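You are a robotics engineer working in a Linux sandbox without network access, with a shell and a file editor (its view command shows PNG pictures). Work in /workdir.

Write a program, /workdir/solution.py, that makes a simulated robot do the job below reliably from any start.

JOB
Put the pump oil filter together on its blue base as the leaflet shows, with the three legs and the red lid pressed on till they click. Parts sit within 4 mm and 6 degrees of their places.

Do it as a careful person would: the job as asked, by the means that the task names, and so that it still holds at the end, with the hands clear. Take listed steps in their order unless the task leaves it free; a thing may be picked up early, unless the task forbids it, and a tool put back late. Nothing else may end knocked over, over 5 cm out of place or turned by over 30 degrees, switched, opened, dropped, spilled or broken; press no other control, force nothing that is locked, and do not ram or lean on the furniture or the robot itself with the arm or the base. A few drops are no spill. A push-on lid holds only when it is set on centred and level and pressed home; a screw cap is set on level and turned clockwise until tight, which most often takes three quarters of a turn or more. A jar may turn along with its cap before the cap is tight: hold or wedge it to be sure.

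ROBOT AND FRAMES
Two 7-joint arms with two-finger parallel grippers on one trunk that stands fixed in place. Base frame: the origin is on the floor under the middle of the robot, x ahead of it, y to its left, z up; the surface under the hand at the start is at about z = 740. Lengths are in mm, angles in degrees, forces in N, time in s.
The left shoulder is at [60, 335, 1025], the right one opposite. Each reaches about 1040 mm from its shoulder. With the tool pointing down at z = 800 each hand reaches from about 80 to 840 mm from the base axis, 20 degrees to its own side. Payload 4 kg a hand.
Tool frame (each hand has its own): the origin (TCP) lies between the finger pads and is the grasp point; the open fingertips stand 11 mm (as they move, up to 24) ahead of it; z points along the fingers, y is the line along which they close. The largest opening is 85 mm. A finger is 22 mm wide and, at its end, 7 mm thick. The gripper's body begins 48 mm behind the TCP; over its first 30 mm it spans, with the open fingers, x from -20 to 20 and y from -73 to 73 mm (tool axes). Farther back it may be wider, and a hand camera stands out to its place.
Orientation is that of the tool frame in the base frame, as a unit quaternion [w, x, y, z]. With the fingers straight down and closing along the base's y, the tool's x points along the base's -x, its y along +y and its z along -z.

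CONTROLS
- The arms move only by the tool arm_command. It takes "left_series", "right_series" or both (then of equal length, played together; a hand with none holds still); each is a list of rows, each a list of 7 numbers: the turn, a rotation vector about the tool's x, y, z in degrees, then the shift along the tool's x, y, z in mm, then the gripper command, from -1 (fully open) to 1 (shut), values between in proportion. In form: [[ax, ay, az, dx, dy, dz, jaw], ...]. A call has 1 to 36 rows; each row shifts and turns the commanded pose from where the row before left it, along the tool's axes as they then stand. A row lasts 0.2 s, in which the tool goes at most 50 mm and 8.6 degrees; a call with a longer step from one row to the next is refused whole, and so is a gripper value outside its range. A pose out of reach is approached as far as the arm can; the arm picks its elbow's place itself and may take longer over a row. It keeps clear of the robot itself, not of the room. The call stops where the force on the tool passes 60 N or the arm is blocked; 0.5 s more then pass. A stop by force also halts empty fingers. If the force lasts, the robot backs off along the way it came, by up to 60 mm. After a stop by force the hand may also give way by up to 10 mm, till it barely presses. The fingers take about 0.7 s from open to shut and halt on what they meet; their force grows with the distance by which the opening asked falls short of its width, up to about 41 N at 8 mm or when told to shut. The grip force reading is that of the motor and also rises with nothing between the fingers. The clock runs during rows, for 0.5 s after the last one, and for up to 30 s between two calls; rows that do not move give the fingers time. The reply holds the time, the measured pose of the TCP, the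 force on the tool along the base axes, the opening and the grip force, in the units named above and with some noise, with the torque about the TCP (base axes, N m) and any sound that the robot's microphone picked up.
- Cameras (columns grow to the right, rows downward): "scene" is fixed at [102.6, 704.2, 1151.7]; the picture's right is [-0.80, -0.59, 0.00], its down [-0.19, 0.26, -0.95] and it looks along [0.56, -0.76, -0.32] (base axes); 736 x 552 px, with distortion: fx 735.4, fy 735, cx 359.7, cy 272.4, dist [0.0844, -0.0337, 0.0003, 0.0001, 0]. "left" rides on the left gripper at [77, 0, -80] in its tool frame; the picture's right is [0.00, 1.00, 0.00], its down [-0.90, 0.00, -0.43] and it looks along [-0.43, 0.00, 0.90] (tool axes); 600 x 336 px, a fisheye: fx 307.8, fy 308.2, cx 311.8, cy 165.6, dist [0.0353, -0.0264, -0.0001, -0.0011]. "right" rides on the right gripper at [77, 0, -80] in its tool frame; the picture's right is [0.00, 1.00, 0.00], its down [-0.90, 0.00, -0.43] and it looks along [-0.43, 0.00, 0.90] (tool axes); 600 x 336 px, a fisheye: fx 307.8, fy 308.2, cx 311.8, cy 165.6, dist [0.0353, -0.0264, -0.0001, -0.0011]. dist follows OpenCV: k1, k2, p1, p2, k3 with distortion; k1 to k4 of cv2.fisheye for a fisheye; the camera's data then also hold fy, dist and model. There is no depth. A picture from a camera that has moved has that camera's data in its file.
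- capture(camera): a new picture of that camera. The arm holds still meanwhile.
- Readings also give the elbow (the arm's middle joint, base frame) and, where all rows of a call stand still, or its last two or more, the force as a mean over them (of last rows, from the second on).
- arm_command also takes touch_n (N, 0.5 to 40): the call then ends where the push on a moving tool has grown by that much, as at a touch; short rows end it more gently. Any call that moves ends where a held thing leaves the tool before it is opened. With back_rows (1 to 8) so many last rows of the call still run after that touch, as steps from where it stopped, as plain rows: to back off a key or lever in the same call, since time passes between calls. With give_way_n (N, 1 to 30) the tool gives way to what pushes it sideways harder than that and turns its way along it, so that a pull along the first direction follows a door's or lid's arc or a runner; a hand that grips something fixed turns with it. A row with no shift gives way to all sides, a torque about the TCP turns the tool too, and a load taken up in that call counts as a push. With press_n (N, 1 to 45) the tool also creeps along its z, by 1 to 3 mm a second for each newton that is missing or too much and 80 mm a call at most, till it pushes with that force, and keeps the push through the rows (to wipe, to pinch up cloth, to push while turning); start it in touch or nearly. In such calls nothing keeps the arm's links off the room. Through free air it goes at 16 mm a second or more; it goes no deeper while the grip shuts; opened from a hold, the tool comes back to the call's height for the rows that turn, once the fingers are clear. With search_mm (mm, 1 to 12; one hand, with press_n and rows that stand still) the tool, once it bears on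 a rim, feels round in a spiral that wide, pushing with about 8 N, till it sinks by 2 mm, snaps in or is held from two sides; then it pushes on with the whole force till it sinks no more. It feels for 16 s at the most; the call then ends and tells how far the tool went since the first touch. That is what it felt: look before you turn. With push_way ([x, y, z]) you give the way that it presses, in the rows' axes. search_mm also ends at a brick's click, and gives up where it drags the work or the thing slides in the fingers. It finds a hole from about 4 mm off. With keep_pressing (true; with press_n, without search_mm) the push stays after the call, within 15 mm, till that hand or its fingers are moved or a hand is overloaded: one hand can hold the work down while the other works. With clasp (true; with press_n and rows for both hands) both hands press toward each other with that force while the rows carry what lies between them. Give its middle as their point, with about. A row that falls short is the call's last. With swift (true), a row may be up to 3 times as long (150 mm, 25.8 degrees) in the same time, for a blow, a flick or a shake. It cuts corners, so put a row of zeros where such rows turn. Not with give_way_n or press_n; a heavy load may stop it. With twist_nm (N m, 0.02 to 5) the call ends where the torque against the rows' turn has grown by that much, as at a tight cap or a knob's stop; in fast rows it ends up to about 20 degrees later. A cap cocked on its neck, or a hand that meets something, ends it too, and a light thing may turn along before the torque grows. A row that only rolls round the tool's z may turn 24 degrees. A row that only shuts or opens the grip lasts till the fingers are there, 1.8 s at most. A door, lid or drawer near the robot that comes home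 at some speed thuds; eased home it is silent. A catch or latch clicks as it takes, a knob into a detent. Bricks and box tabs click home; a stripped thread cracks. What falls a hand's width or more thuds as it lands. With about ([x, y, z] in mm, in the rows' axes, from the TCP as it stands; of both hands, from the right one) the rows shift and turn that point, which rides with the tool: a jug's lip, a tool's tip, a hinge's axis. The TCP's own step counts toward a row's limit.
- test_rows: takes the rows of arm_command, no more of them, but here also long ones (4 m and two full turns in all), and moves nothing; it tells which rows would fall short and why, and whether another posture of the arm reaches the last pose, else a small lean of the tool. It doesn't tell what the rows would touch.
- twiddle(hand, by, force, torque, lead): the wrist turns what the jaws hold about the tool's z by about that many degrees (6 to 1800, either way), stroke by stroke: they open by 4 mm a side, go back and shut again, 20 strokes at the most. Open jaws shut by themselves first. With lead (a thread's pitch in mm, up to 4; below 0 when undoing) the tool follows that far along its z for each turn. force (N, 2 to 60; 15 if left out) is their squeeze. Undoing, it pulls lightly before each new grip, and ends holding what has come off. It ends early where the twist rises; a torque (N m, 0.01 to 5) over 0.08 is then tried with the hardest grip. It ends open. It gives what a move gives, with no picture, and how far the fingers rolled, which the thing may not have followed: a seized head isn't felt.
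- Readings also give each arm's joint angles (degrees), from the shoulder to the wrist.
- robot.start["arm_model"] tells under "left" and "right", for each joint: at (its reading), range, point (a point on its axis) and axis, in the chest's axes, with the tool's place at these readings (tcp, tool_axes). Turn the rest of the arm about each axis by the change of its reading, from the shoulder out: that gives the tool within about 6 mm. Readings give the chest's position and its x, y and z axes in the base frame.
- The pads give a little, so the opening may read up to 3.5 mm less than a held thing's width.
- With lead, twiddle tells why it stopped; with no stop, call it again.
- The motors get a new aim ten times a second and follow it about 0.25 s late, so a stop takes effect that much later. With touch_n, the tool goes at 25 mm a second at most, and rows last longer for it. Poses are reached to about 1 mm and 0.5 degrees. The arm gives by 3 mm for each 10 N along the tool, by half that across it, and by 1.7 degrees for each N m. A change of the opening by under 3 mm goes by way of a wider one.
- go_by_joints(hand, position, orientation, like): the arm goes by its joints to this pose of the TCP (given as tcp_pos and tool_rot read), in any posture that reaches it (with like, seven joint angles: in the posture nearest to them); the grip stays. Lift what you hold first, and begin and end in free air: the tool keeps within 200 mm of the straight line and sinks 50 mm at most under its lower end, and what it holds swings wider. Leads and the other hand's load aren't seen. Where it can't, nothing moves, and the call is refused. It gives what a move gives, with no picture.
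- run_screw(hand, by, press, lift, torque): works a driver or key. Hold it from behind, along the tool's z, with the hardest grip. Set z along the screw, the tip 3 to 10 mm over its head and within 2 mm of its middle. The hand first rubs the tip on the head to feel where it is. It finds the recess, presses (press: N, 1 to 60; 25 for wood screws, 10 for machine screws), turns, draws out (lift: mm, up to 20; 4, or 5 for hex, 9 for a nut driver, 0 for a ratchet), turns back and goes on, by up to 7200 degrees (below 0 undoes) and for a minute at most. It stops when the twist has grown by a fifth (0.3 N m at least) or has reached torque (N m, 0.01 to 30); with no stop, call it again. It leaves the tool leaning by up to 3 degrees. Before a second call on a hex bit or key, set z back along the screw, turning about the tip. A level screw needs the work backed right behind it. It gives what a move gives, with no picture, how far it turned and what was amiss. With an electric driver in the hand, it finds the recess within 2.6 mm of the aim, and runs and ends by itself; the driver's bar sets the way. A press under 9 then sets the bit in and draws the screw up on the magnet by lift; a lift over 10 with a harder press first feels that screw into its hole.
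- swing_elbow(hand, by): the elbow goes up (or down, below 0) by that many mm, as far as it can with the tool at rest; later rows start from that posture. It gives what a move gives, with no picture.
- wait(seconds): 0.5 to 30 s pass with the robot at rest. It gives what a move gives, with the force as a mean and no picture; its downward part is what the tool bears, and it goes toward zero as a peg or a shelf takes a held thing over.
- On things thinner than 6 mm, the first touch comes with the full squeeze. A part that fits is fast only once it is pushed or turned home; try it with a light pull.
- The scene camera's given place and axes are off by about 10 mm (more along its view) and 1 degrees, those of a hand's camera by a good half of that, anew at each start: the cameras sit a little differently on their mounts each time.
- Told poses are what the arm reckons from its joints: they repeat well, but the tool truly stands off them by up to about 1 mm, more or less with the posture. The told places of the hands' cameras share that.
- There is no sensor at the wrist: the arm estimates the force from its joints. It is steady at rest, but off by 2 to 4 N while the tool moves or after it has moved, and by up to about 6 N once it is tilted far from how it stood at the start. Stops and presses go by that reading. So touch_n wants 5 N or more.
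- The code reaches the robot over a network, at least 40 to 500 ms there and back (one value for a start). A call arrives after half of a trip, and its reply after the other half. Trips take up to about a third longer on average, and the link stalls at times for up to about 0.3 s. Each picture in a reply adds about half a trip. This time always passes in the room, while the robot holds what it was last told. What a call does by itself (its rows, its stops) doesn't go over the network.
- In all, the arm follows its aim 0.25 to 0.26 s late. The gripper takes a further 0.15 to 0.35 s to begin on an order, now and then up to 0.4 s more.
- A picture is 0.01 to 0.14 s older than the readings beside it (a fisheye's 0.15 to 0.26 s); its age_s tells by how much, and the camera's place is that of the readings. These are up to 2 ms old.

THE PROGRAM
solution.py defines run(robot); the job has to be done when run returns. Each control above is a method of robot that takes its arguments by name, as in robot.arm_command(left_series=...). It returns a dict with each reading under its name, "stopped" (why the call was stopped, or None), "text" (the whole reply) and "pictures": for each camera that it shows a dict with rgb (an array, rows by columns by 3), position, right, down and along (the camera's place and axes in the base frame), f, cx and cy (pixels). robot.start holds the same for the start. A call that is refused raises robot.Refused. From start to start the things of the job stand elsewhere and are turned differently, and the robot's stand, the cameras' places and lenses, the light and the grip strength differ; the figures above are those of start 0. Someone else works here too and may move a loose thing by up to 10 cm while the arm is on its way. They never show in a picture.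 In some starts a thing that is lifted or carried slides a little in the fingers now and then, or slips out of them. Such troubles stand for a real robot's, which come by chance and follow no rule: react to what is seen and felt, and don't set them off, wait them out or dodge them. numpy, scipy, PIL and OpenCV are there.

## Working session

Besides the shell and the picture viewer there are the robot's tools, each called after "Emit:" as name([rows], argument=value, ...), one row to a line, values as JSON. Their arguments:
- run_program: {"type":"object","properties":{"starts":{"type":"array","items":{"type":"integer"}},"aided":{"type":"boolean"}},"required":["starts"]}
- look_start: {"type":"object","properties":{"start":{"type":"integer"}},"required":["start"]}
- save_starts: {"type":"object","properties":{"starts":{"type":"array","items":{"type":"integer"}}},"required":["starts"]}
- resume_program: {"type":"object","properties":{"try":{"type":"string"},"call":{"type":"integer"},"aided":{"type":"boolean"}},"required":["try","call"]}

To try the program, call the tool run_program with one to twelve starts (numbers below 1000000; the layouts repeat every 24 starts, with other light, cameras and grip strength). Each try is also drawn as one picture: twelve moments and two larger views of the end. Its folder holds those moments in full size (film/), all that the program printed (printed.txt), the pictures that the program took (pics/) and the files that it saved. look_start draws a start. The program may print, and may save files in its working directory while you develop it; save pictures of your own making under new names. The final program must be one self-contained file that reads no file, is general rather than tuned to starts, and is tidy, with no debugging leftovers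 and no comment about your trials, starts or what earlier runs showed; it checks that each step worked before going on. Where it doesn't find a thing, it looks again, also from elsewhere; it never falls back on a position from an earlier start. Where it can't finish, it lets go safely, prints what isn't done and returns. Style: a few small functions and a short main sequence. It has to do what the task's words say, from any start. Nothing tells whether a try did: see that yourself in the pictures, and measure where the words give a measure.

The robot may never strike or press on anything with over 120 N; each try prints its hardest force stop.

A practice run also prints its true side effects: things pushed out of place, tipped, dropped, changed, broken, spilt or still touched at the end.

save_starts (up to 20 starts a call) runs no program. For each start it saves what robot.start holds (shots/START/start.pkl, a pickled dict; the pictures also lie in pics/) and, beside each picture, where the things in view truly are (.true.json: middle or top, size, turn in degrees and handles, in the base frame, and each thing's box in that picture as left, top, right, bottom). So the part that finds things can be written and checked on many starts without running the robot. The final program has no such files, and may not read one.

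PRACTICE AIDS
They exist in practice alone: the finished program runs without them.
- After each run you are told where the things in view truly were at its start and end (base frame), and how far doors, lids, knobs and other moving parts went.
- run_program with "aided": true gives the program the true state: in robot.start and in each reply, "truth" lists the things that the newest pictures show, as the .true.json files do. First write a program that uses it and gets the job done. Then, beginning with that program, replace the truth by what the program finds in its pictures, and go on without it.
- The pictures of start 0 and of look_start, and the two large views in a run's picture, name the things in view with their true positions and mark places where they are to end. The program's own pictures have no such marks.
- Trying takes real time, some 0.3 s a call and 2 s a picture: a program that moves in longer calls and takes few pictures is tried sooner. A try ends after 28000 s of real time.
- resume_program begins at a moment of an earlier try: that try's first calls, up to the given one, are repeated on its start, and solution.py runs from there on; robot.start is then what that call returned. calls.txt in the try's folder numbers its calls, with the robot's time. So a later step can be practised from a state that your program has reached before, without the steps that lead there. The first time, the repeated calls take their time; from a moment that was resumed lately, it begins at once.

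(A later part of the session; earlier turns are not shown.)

View /workdir/tmp/scenes0.png

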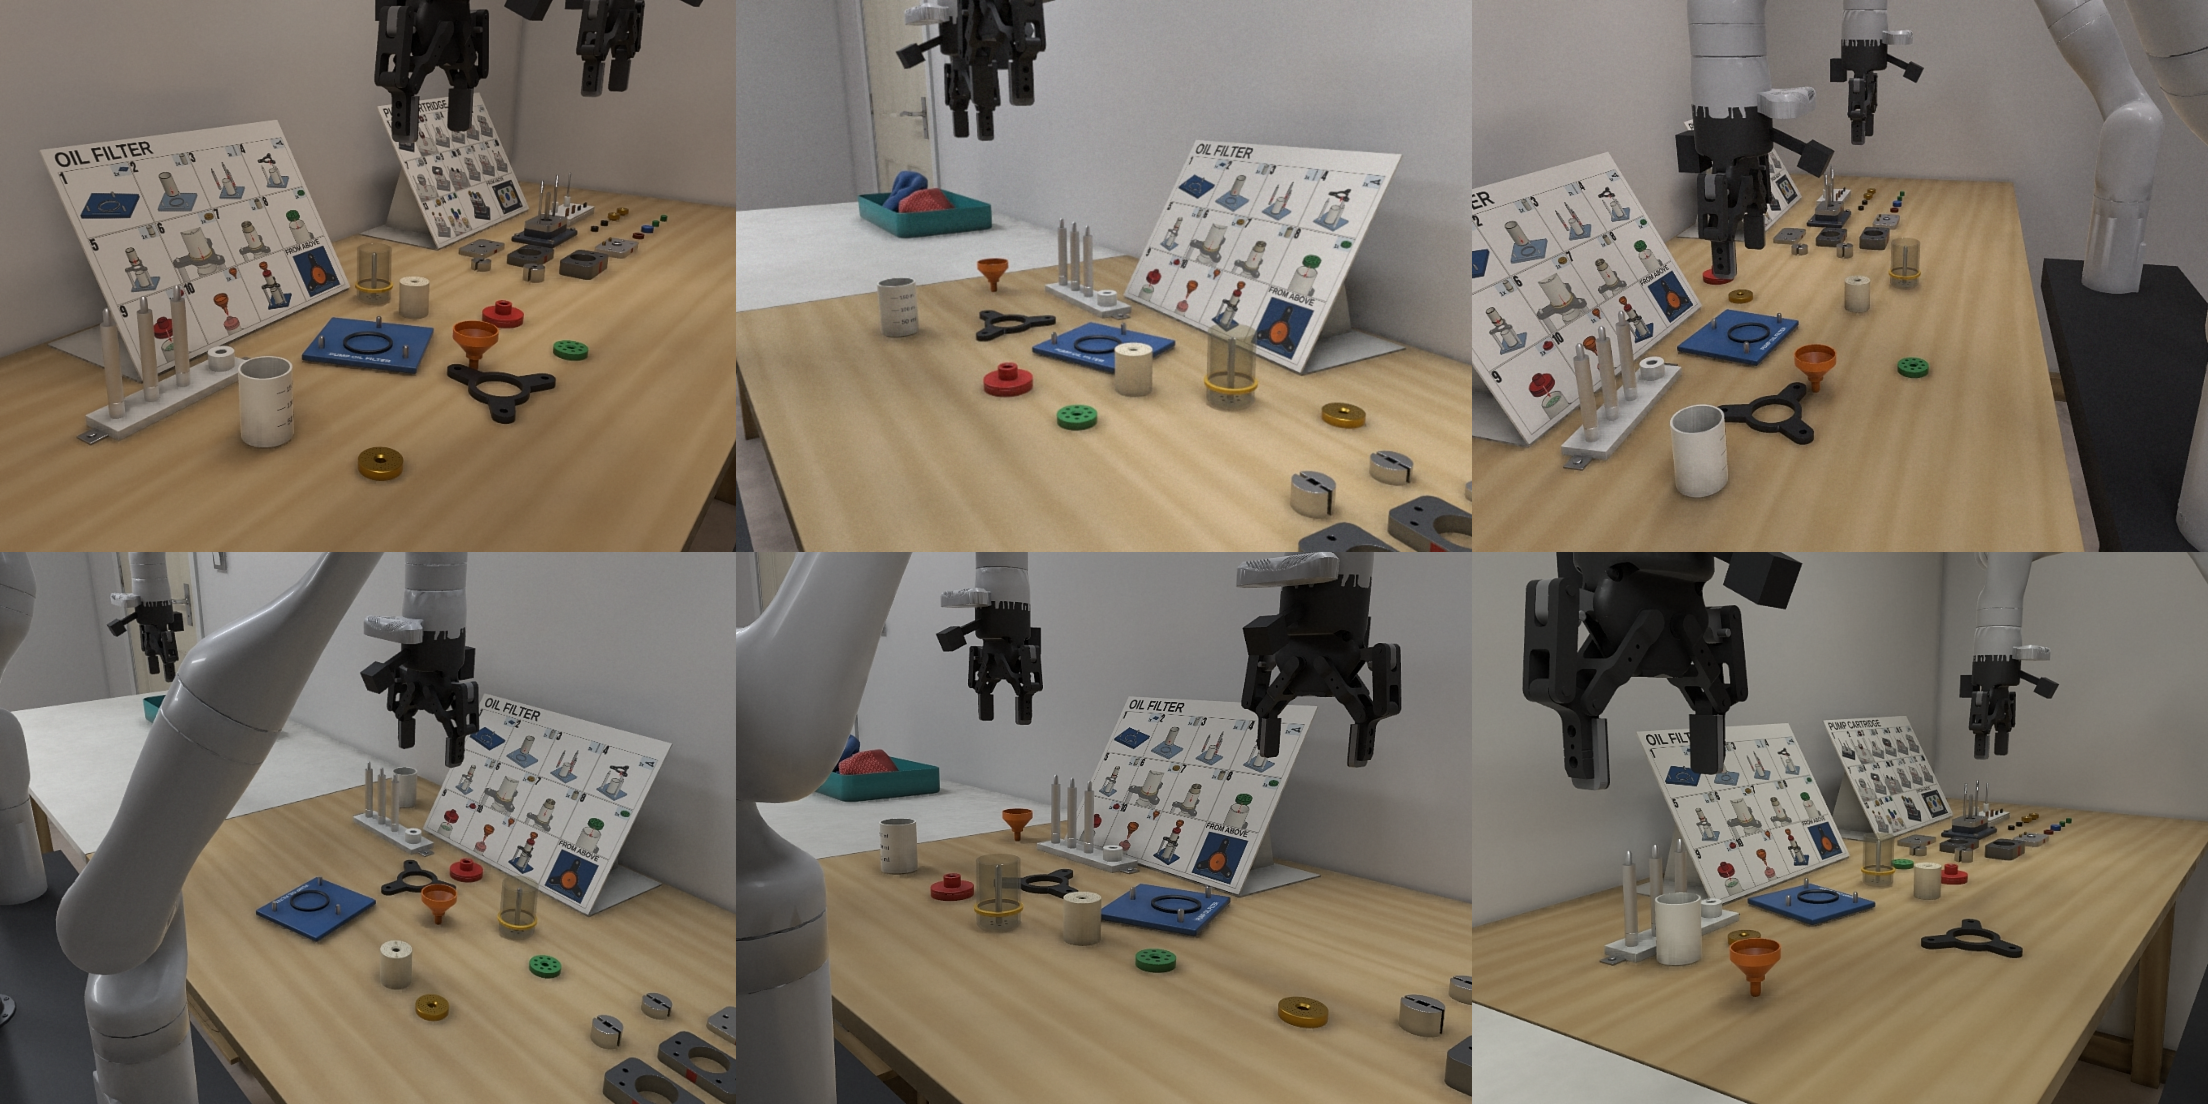

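View /workdir/tmp/scenes1.png

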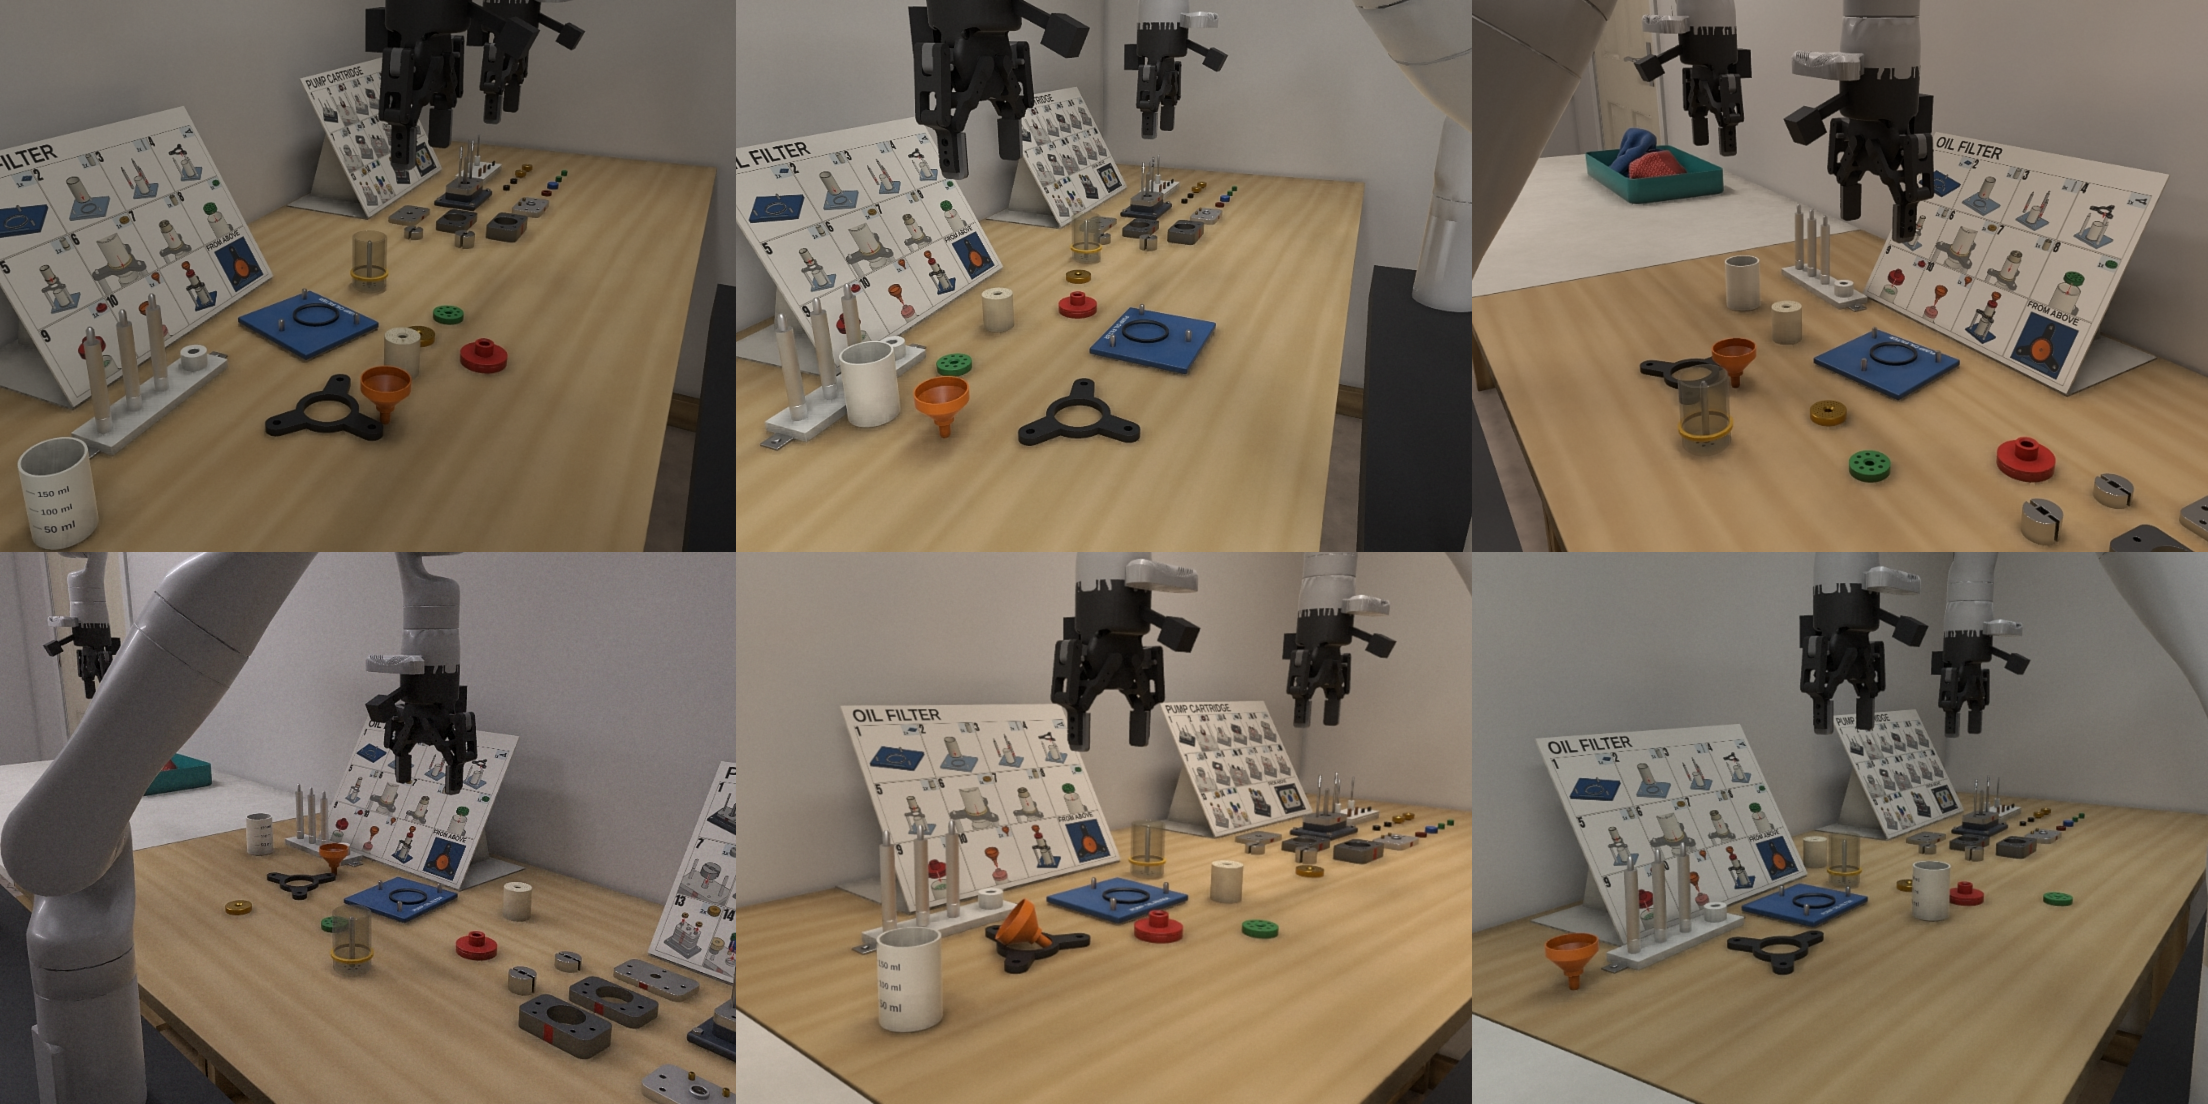

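View /workdir/tmp/scenes2.png

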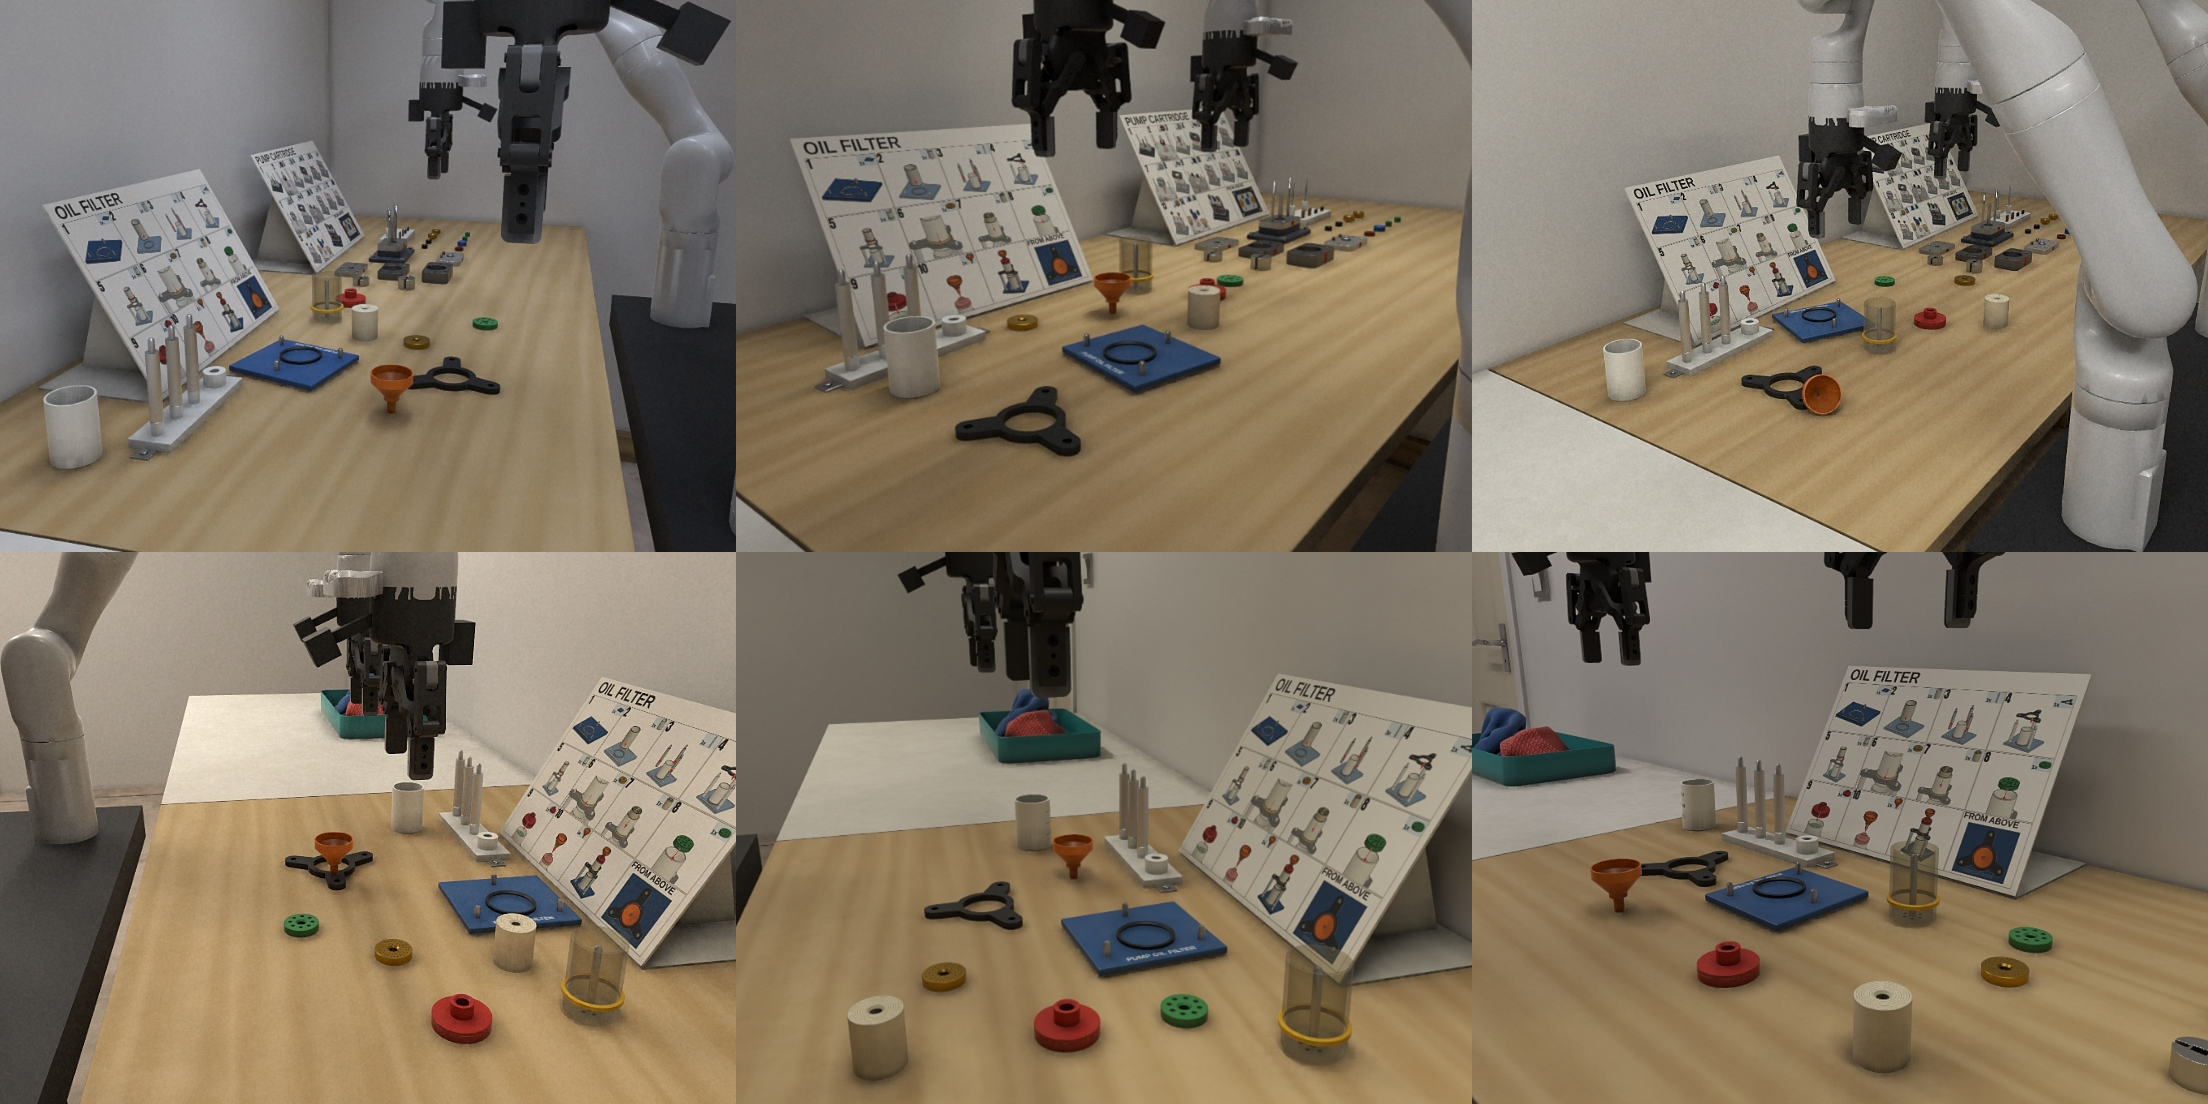

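View /workdir/tmp/scenes3.png

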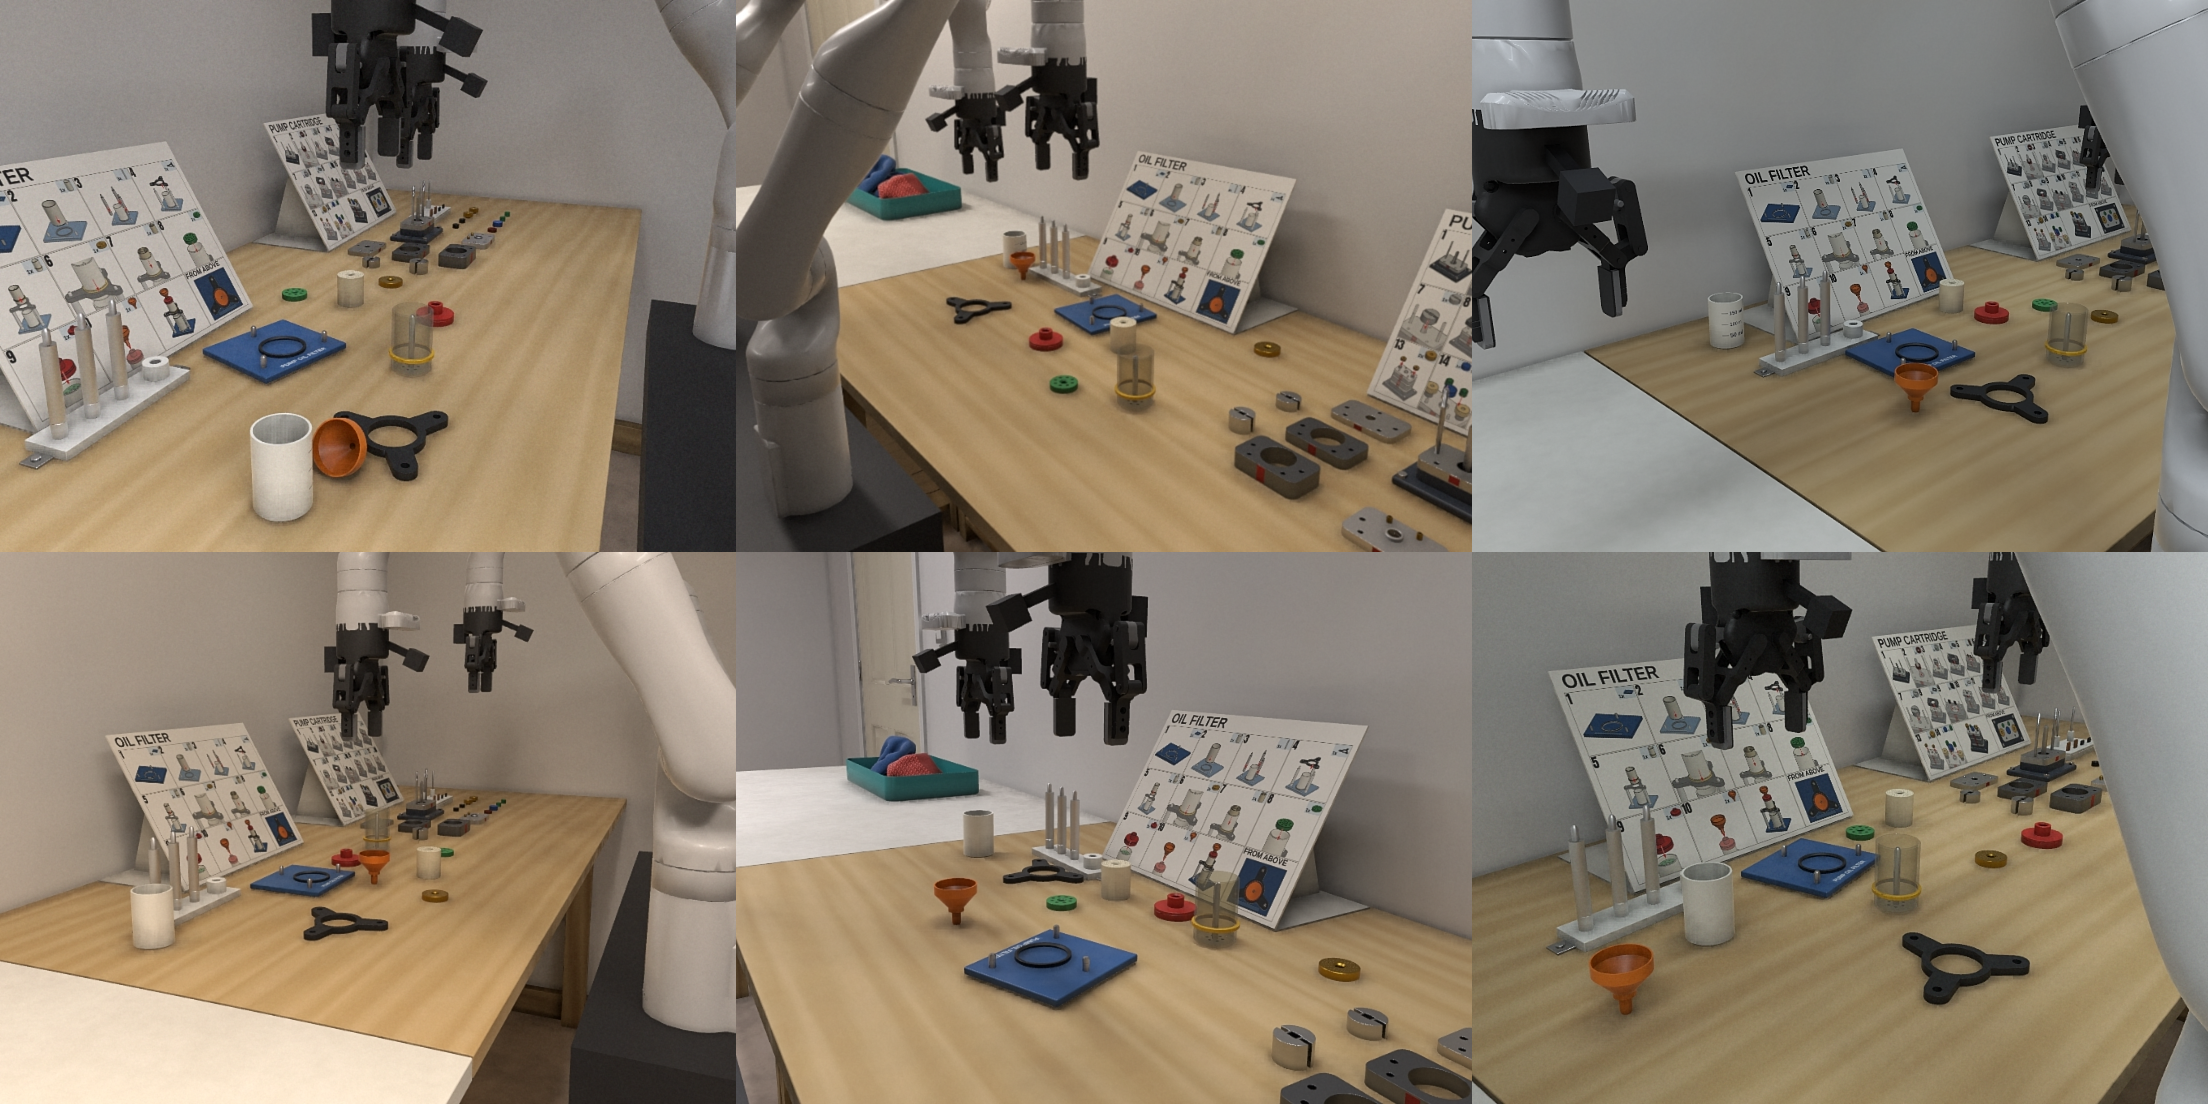

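```bash
cd /workdir; python3 -c "
import json,glob
for s in range(24):
    d={}
    for c in ['scene','left','right']:
        for t in json.load(open(f'shots/{s}/pics/000_{c}.true.json'))['things']:
            d[(t['name'],tuple(t['centre']))]=t
    for k,t in d.items():
        if t['tilt']!=0 or (t['name']=='oil funnel' and t['centre'][2]!=768): print(s,t)
"
```

```text
10 {'name': 'oil funnel', 'centre': [598.0, 233.0, 761.0], 'size': [56.0, 56.0, 56.0], 'yaw': 139.0, 'tilt': 52, 'foot_top_z': [720.0, 802.0], 'box': [579, 171, 610, 210]}
14 {'name': 'oil funnel', 'centre': [480.0, 305.0, 757.0], 'size': [56.0, 56.0, 56.0], 'yaw': 45.0, 'tilt': 63, 'foot_top_z': [714.0, 800.0], 'box': [587, 62, 627, 111]}
15 {'name': 'oil funnel', 'centre': [474.0, 77.0, 777.0], 'size': [56.0, 56.0, 56.0], 'yaw': 142.0, 'tilt': 0, 'foot_top_z': [749.0, 805.0], 'box': [535, 69, 586, 126]}
18 {'name': 'oil funnel', 'centre': [440.0, 187.0, 757.0], 'size': [56.0, 56.0, 56.0], 'yaw': 148.0, 'tilt': 63, 'foot_top_z': [709.0, 805.0], 'box': [565, 62, 612, 114]}
```

```bash
cd /workdir; cat > solution.py <<'EOF'
import numpy as np, pickle
from scipy.spatial.transform import Rotation as Rot
def Rq(q): return Rot.from_quat([q[1],q[2],q[3],q[0]]).as_matrix()
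DOWN=np.diag([-1.,1,-1])
def down(yaw=0,pitch=0):
    return Rot.from_euler('z',yaw,degrees=True).as_matrix()@Rot.from_euler('y',-pitch,degrees=True).as_matrix()@DOWN
class B:
    def __init__(s,robot):
        s.r=robot; s.last=robot.start; s.jaw={'left':-1,'right':-1}
    def pose(s,h): return np.array(s.last[h+'_tcp_pos'],float),Rq(s.last[h+'_tool_rot'])
    def rows(s,h,p,R,step=45,turn=8):
        p0,R0=s.pose(h); p=np.array(p,float)
        rv=Rot.from_matrix(R0.T@R).as_rotvec()
        n=int(max(1,np.ceil(np.linalg.norm(p-p0)/step),np.ceil(np.degrees(np.linalg.norm(rv))/turn)))
        out=[];Rc=R0
        for i in range(n):
            out.append(list(np.degrees(rv/n))+list(Rc.T@(p-p0)/n)+[s.jaw[h]])
            Rc=Rc@Rot.from_rotvec(rv/n).as_matrix()
        return out
    def move(s,h,p,R,**k):
        s.last=s.r.arm_command(**{h+'_series':s.rows(h,p,R)},**k)
        q,Q=s.pose(h)
        print(h,np.round(p,1),'err',np.round(q-p,1),round(np.degrees(Rot.from_matrix(Q.T@R).magnitude()),2),s.last['stopped'],list(s.last['pictures']),s.last['clock'])
def run(robot):
    b=B(robot)
    print(robot.start.keys())
    # leaflet
    for h,ys in (('left',[150,50]),('right',[-50,-140])):
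        for y in ys:
            for z,x in ((1010,760),(930,715)):
                b.move(h,[x,y,z],down(0,35))
                r=robot.capture(camera=h)
        b.move(h,[450,250 if h=='left' else -250,1050],down())
    print(b.last['text'])
    print(r['text'], r.keys())
EOF
```

```text
(no output)
```

Emit:
run_program(starts=[0], aided=true)

```text
start 0: the program ran to its end; ended at 20 s after 18 calls; force stops 0; side effects: none; picture: runs/003_start0/film.png
truly, at the start (base frame, mm): filter base middle [632.0, -47.0, 753.0], turned -158.0 degrees; catch beaker middle [589.0, 201.0, 779.0], turned -76.0 degrees; cup bracket middle [427.0, -50.0, 744.0], turned 146.0 degrees; filter cup middle [736.0, -202.0, 783.0], turned 88.0 degrees; brass strainer middle [458.0, 179.0, 745.0], turned -114.0 degrees; paper cartridge middle [654.0, -189.0, 766.0], turned 92.0 degrees; spreader disc middle [411.0, -192.0, 745.0], turned -12.0 degrees; oil funnel middle [489.0, -70.0, 768.0], turned -11.0 degrees; stand leg middle [731.0, 280.0, 813.0], turned 90.0 degrees; stand leg middle [731.0, 235.0, 813.0], turned 90.0 degrees; stand leg middle [731.0, 190.0, 813.0], turned 90.0 degrees; filter lid middle [534.0, -244.0, 754.0], turned -176.0 degrees; tall rotor middle [576.0, -450.0, 752.0], turned -90.0 degrees
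truly, at the end (base frame, mm): filter base middle [632.0, -47.0, 753.0], turned -158.0 degrees; catch beaker middle [589.0, 201.0, 779.0], turned -76.0 degrees; cup bracket middle [427.0, -50.0, 744.0], turned 146.0 degrees; filter cup middle [736.0, -202.0, 783.0], turned 88.0 degrees; brass strainer middle [458.0, 179.0, 745.0], turned -114.0 degrees; paper cartridge middle [654.0, -189.0, 766.0], turned 92.0 degrees; spreader disc middle [411.0, -192.0, 745.0], turned -12.0 degrees; oil funnel middle [489.0, -70.0, 768.0], turned -11.0 degrees; stand leg middle [731.0, 280.0, 813.0], turned 90.0 degrees; stand leg middle [731.0, 235.0, 813.0], turned 90.0 degrees; stand leg middle [731.0, 190.0, 813.0], turned 90.0 degrees; filter lid middle [534.0, -244.0, 754.0], turned -176.0 degrees; tall rotor middle [576.0, -450.0, 752.0], turned -90.0 degrees; short rotor middle [676.0, -450.0, 748.0], turned -90.0 degrees; tall stator middle [526.0, -550.0, 752.0], turned -90.0 degrees
dict_keys(['stopped', 'text', 'clock', 'left_tcp_pos', 'left_tool_rot', 'left_ft_force', 'left_ft_torque', 'left_finger_gap', 'left_gripper_force', 'left_joint angles', 'left_elbow', 'right_tcp_pos', 'right_tool_rot', 'right_ft_force', 'right_ft_torque', 'right_finger_gap', 'right_gripper_force', 'right_joint angles', 'right_elbow', 'chest position', 'chest axes', 'truth', 'pictures', 'arm_model'])
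left [ 760  150 1010] err [-0.3 -0.6  0.1] 0.41 None [] 2.9
left [715 150 930] err [ 1.2 -0.1 -1. ] 0.37 None [] 5.0
left [ 760   50 1010] err [-0.7  0.1  0.5] 0.37 None [] 7.2
left [715  50 930] err [ 0.9  0.3 -0.7] 0.32 None [] 9.2
left [ 450  250 1050] err [-0.3  0.2 -0.3] 0.71 None [] 11.4
right [ 760  -50 1010] err [-0.3  0.8  0. ] 0.43 None [] 13.8
right [715 -50 930] err [ 0.8 -0.6 -0.8] 0.46 None [] 15.1
right [ 760 -140 1010] err [-0.3 -0.9  0.1] 0.51 None [] 16.4
right [ 715 -140  930] err [-0.4  0.7  0.5] 0.36 None [] 17.7
right [ 450 -250 1050] err [ 0.3 -2.2  0.6] 0.26 None [] 19.7
clock: 19.7
left_tcp_pos: [449.7, 250.2, 1049.6]
left_tool_rot: [0.003, 0.001, 1.0, 0.0]
left_ft_force: [0.5, -0.3, -0.3]
left_ft_torque: [-0.03, 0.1, -0.01]
left_finger_gap: 85.3
left_gripper_force: 0.1
left_joint angles: [-20.9, 17.2, -43.2, 90.4, 12.1, 76.9, 156.4]
left_elbow: [170.0, 380.0, 1428.0]
right_tcp_pos: [450.3, -252.2, 1050.6]
right_tool_rot: [0.0, -0.002, 1.0, -0.001]
right_ft_force: [1.4, -1.9, -1.1]
right_ft_torque: [0.04, 0.16, 0.01]
right_finger_gap: 85.3
right_gripper_force: 0.1
right_joint angles: [-34.9, 26.6, -69.9, 89.6, 25.3, 81.6, 143.4]
right_elbow: [205.0, -443.1, 1404.0]
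right joints allow a turn about the tool's z of: [340.0, -70.0]
chest position: [0.1, -0.2, 1025.0]
chest axes: [[1.0, -0.0001, 0.0], [0.0001, 1.0, 0.0001], [0.0, -0.0001, 1.0]]
taken dict_keys(['stopped', 'text', 'taken', 'truth', 'pictures'])
```

```bash
cd /workdir; ls -R runs/003_start0 | head -80; cat runs/003_start0/calls.txt | cut -c1-200; python3 -c "
from PIL import Image
import glob
fs=sorted(glob.glob('runs/003_start0/pics/*.png'))
print(fs)
fs=[f for f in fs if '000_' not in f]
W=Image.new('RGB',(900*2,504*4))
for i,f in enumerate(fs[:8]):
    W.paste(Image.open(f).resize((900,504),Image.LANCZOS),((i%2)*900,(i//2)*504))
W.save('tmp/a.png')
"
```

```text
runs/003_start0:
calls.txt
film
film.png
pics
printed.txt
solution.py

runs/003_start0/film:
00_0s.png
01_0s.png
02_5s.png
03_5s.png
04_5s.png
05_11s.png
06_11s.png
07_16s.png
08_16s.png
09_16s.png
10_20s.png
11_20s.png

runs/003_start0/pics:
000_left.json
000_left.png
000_right.json
000_right.png
000_scene.json
000_scene.png
002_left.json
002_left.png
004_left.json
004_left.png
007_left.json
007_left.png
009_left.json
009_left.png
013_right.json
013_right.png
015_right.json
015_right.png
018_right.json
018_right.png
020_right.json
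020_right.png
1 2.9 s arm_command
2 3.0 s capture
3 5.0 s arm_command
4 5.0 s capture
5 7.2 s arm_command
6 7.2 s capture
7 9.2 s arm_command
8 9.2 s capture
9 11.4 s arm_command
10 13.8 s arm_command
11 13.8 s capture
12 15.1 s arm_command
13 15.1 s capture
14 16.4 s arm_command
15 16.5 s capture
16 17.7 s arm_command
17 17.8 s capture
18 19.7 s arm_command
['runs/003_start0/pics/000_left.png', 'runs/003_start0/pics/000_right.png', 'runs/003_start0/pics/000_scene.png', 'runs/003_start0/pics/002_left.png', 'runs/003_start0/pics/004_left.png', 'runs/003_start0/pics/007_left.png', 'runs/003_start0/pics/009_left.png', 'runs/003_start0/pics/013_right.png', 'runs/003_start0/pics/015_right.png', 'runs/003_start0/pics/018_right.png', 'runs/003_start0/pics/020_right.png']
```

View /workdir/tmp/a.png

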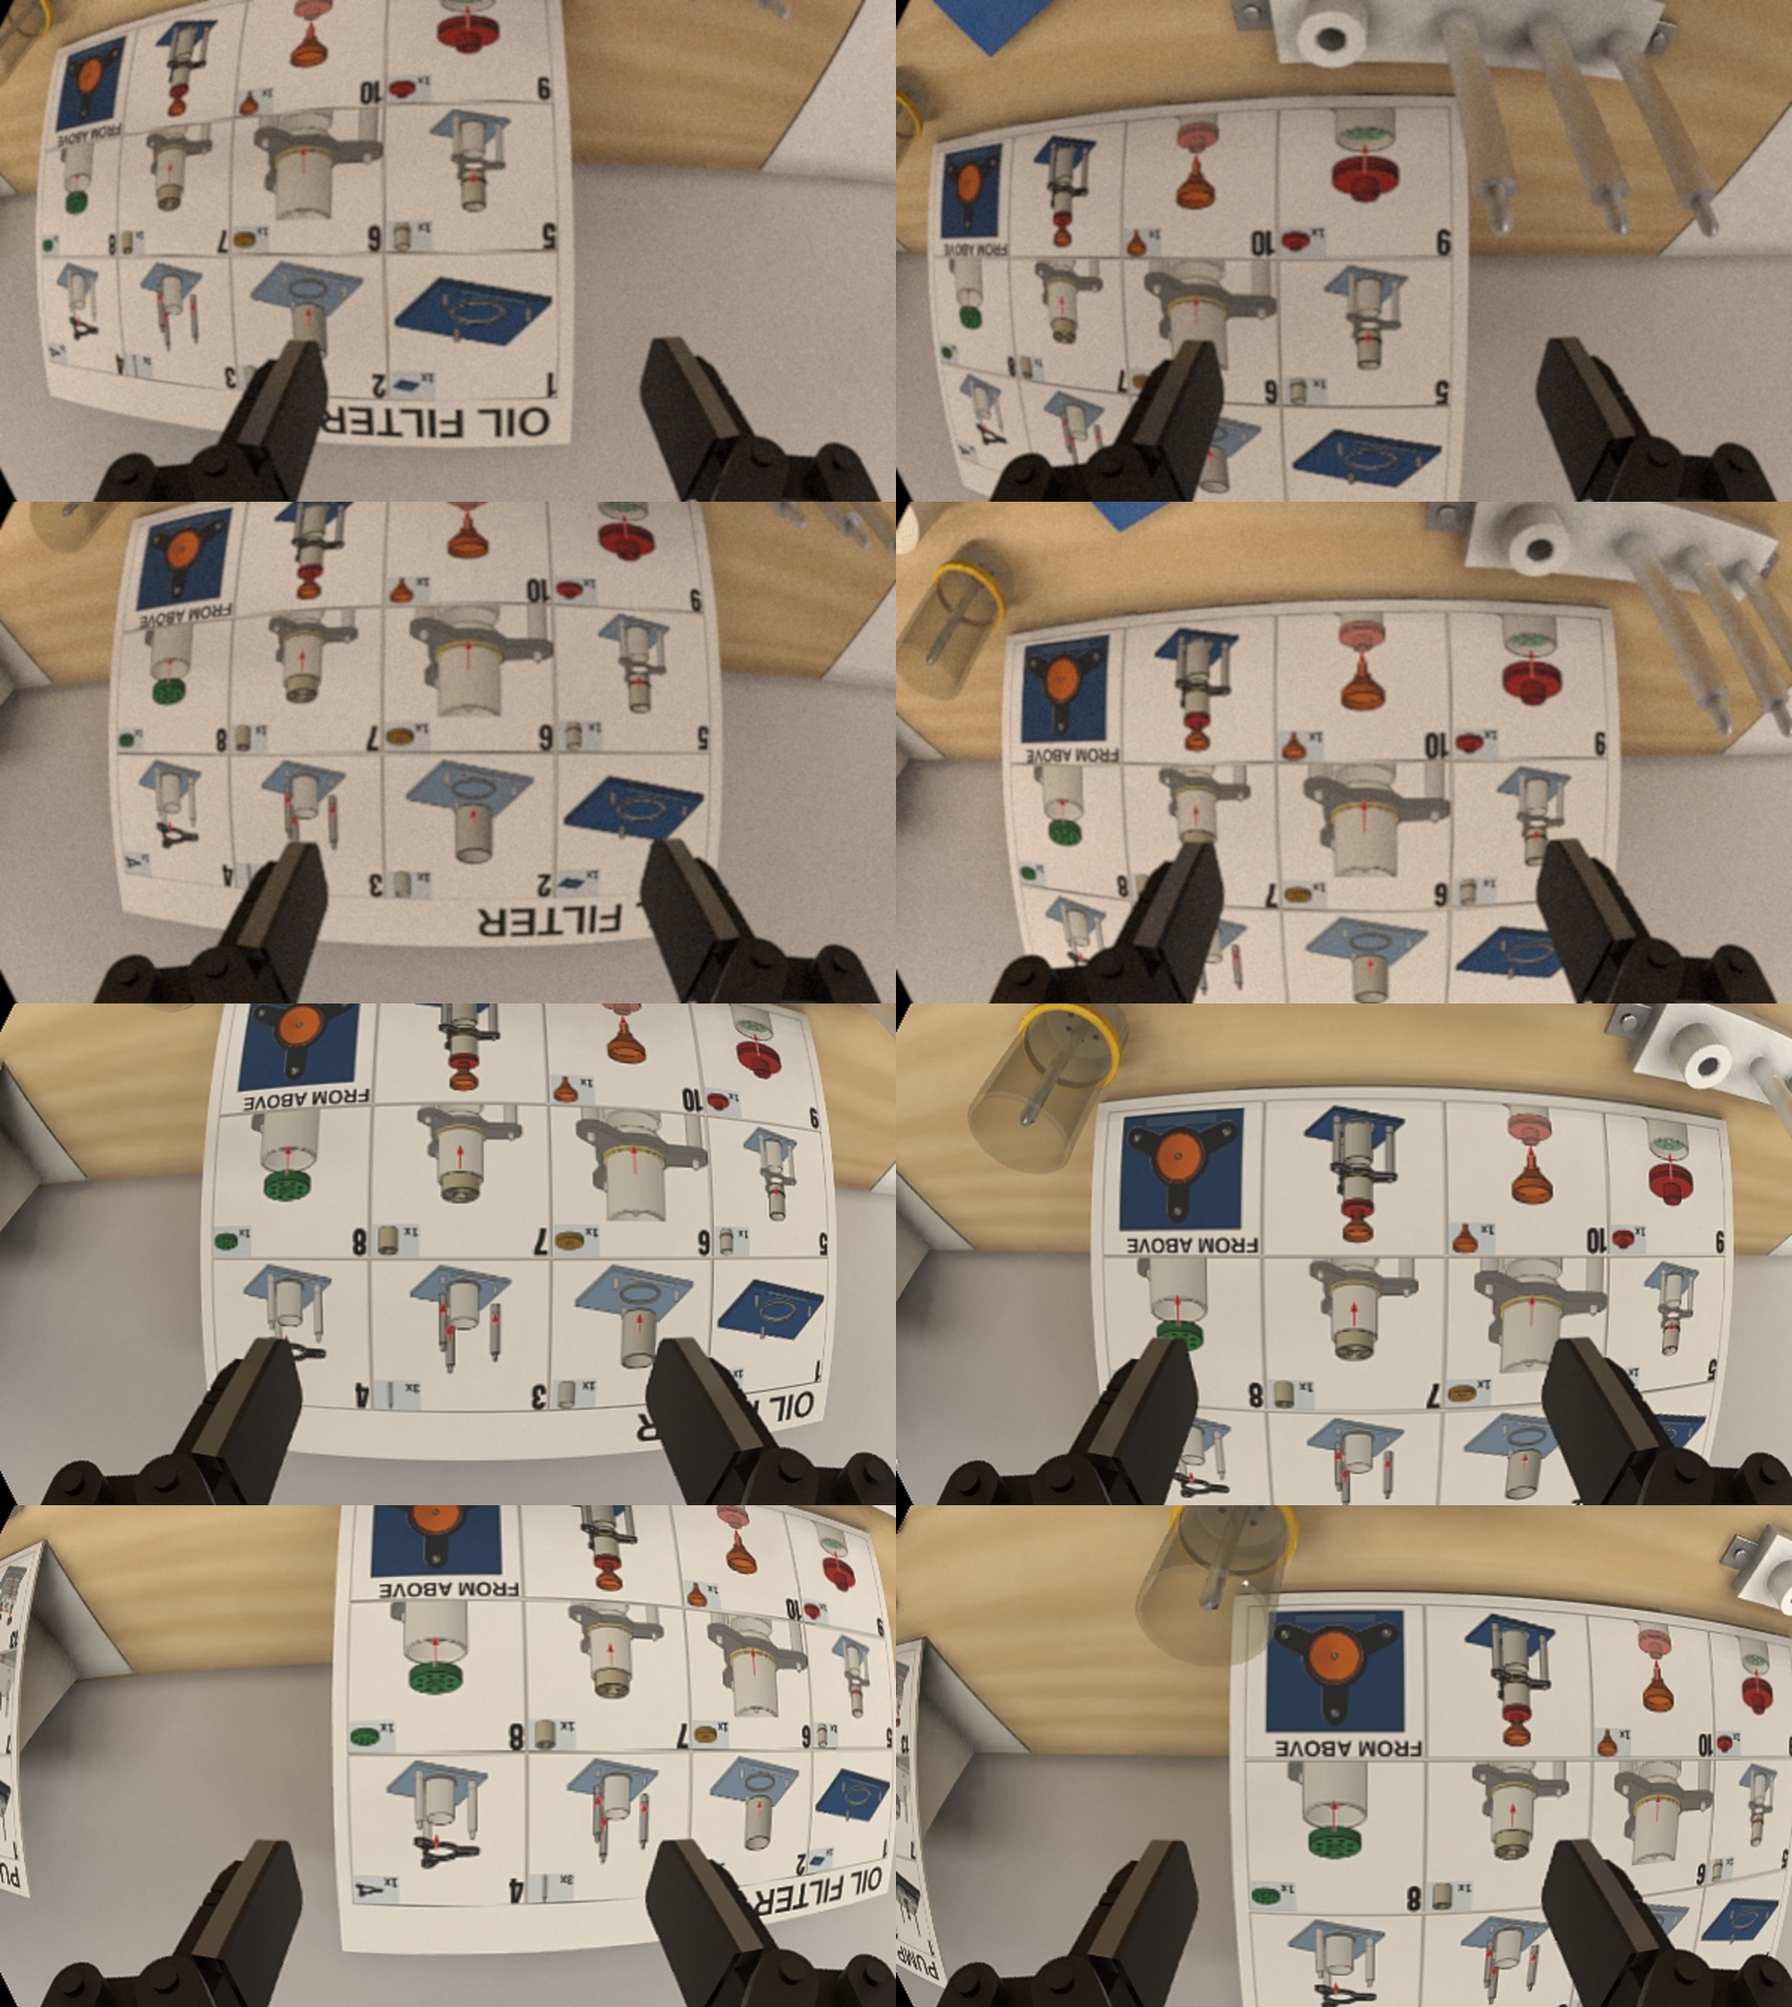

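```bash
cd /workdir; python3 -c "
from PIL import Image
a=Image.open('runs/003_start0/pics/013_right.png').rotate(180).crop((20,0,480,336)).resize((1610,1176),Image.LANCZOS)
b=Image.open('runs/003_start0/pics/015_right.png').rotate(180).crop((20,100,480,300)).resize((1610,700),Image.LANCZOS)
W=Image.new('RGB',(1610,1876)); W.paste(a,(0,0)); W.paste(b,(0,1176)); W.save('tmp/a.png')
"
cat > exp_common.py <<'EOF'
import numpy as np, pickle
from scipy.spatial.transform import Rotation as Rot
def Rq(q): return Rot.from_quat([q[1],q[2],q[3],q[0]]).as_matrix()
DOWN=np.diag([-1.,1,-1])
def down(yaw=0,pitch=0):
    return Rot.from_euler('z',yaw,degrees=True).as_matrix()@Rot.from_euler('y',-pitch,degrees=True).as_matrix()@DOWN
class B:
    def __init__(s,robot):
        s.r=robot; s.last=robot.start; s.jaw={'left':-1,'right':-1}; s.shots=[]
    def pose(s,h): return np.array(s.last[h+'_tcp_pos'],float),Rq(s.last[h+'_tool_rot'])
    def rows(s,h,p,R,step=45,turn=8):
        p0,R0=s.pose(h); p=np.array(p,float)
        rv=Rot.from_matrix(R0.T@R).as_rotvec()
        n=int(max(1,np.ceil(np.linalg.norm(p-p0)/step),np.ceil(np.degrees(np.linalg.norm(rv))/turn)))
        out=[];Rc=R0
        for i in range(n):
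            out.append(list(np.degrees(rv/n))+list(Rc.T@(p-p0)/n)+[s.jaw[h]])
            Rc=Rc@Rot.from_rotvec(rv/n).as_matrix()
        return out
    def move(s,h,p,R,still=0,step=45,**k):
        s.last=s.r.arm_command(**{h+'_series':s.rows(h,p,R,step)+[[0]*6+[s.jaw[h]]]*still},**k)
        q,Q=s.pose(h)
        print(h,np.round(p,1),'err',np.round(q-p,1),round(np.degrees(Rot.from_matrix(Q.T@R).magnitude()),2),s.last['stopped'],s.last['clock'],'F',s.last[h+'_ft_force'],'gap',s.last[h+'_finger_gap'])
    def snap(s,h,tag=''):
        r=s.r.capture(camera=h)
        s.shots.append(dict(tag=tag,hand=h,pic=r['pictures'][h],last={k:v for k,v in s.last.items() if k!='pictures'},truth=r.get('truth')))
        return r
    def save(s): pickle.dump(s.shots,open('shots.pkl','wb'))
    def view(s,h,target,dist,yaw,pitch,tag='',off=0):
        R=down(yaw,pitch)
        a=np.radians(25.4+off)
        cam=np.array(target)-dist*(R@np.array([-np.sin(a),0,np.cos(a)]))
        s.move(h,cam-R@np.array([77,0,-80.]),R,still=3)
        s.snap(h,tag)
def truth(r):
    return {t['name']:t for t in r['truth']}
EOF
cat exp_common.py > solution.py; cat >> solution.py <<'EOF'
def run(robot):
    b=B(robot)
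    print(robot.start['truth'][:2])
    b.move('left',[450,480,1050],down())
    h='right'
    def up():
        p,R=b.pose(h); b.move(h,[p[0],p[1],960],R)
    for name,t,views in [
        ('spreader',[411,-192,750],[(125,0,0),(125,60,0),(140,0,-25)]),
        ('lid',[534,-244,760],[(135,0,0),(135,70,0),(150,0,-25),(150,20,25)]),
        ('cartridge',[654,-189,785],[(130,0,0),(150,0,-25),(180,0,15)]),
        ('cup',[736,-202,800],[(150,0,0),(160,0,-25),(170,50,15),(170,70,30)]),
        ('funnel',[489,-70,780],[(135,0,0),(150,0,-25),(150,60,20),(160,10,35)]),
        ('bracket',[427,-50,749],[(180,0,0),(190,0,-25),(140,60,0)]),
        ('base',[632,-47,750],[(190,0,0),(190,0,-25),(150,60,0),(150,80,20)]),
        ('strainer',[458,179,750],[(125,0,0),(140,0,-25),(140,60,20)]),
        ('beaker',[589,201,805],[(150,0,0),(160,0,-25),(160,60,15)]),
        ]:
        for d,yaw,pitch in views:
            b.view(h,t,d,yaw,pitch,name)
        up()
    b.move(h,[450,-250,1050],down())
    h='left'
    b.move(h,[680,240,1000],down())
    b.view(h,[731,235,860],150,0,0,'legs')
    b.view(h,[731,235,860],160,0,-25,'legs')
    b.view(h,[731,235,850],190,0,20,'legs')
    b.save()
EOF
```

```text
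(no output)
```

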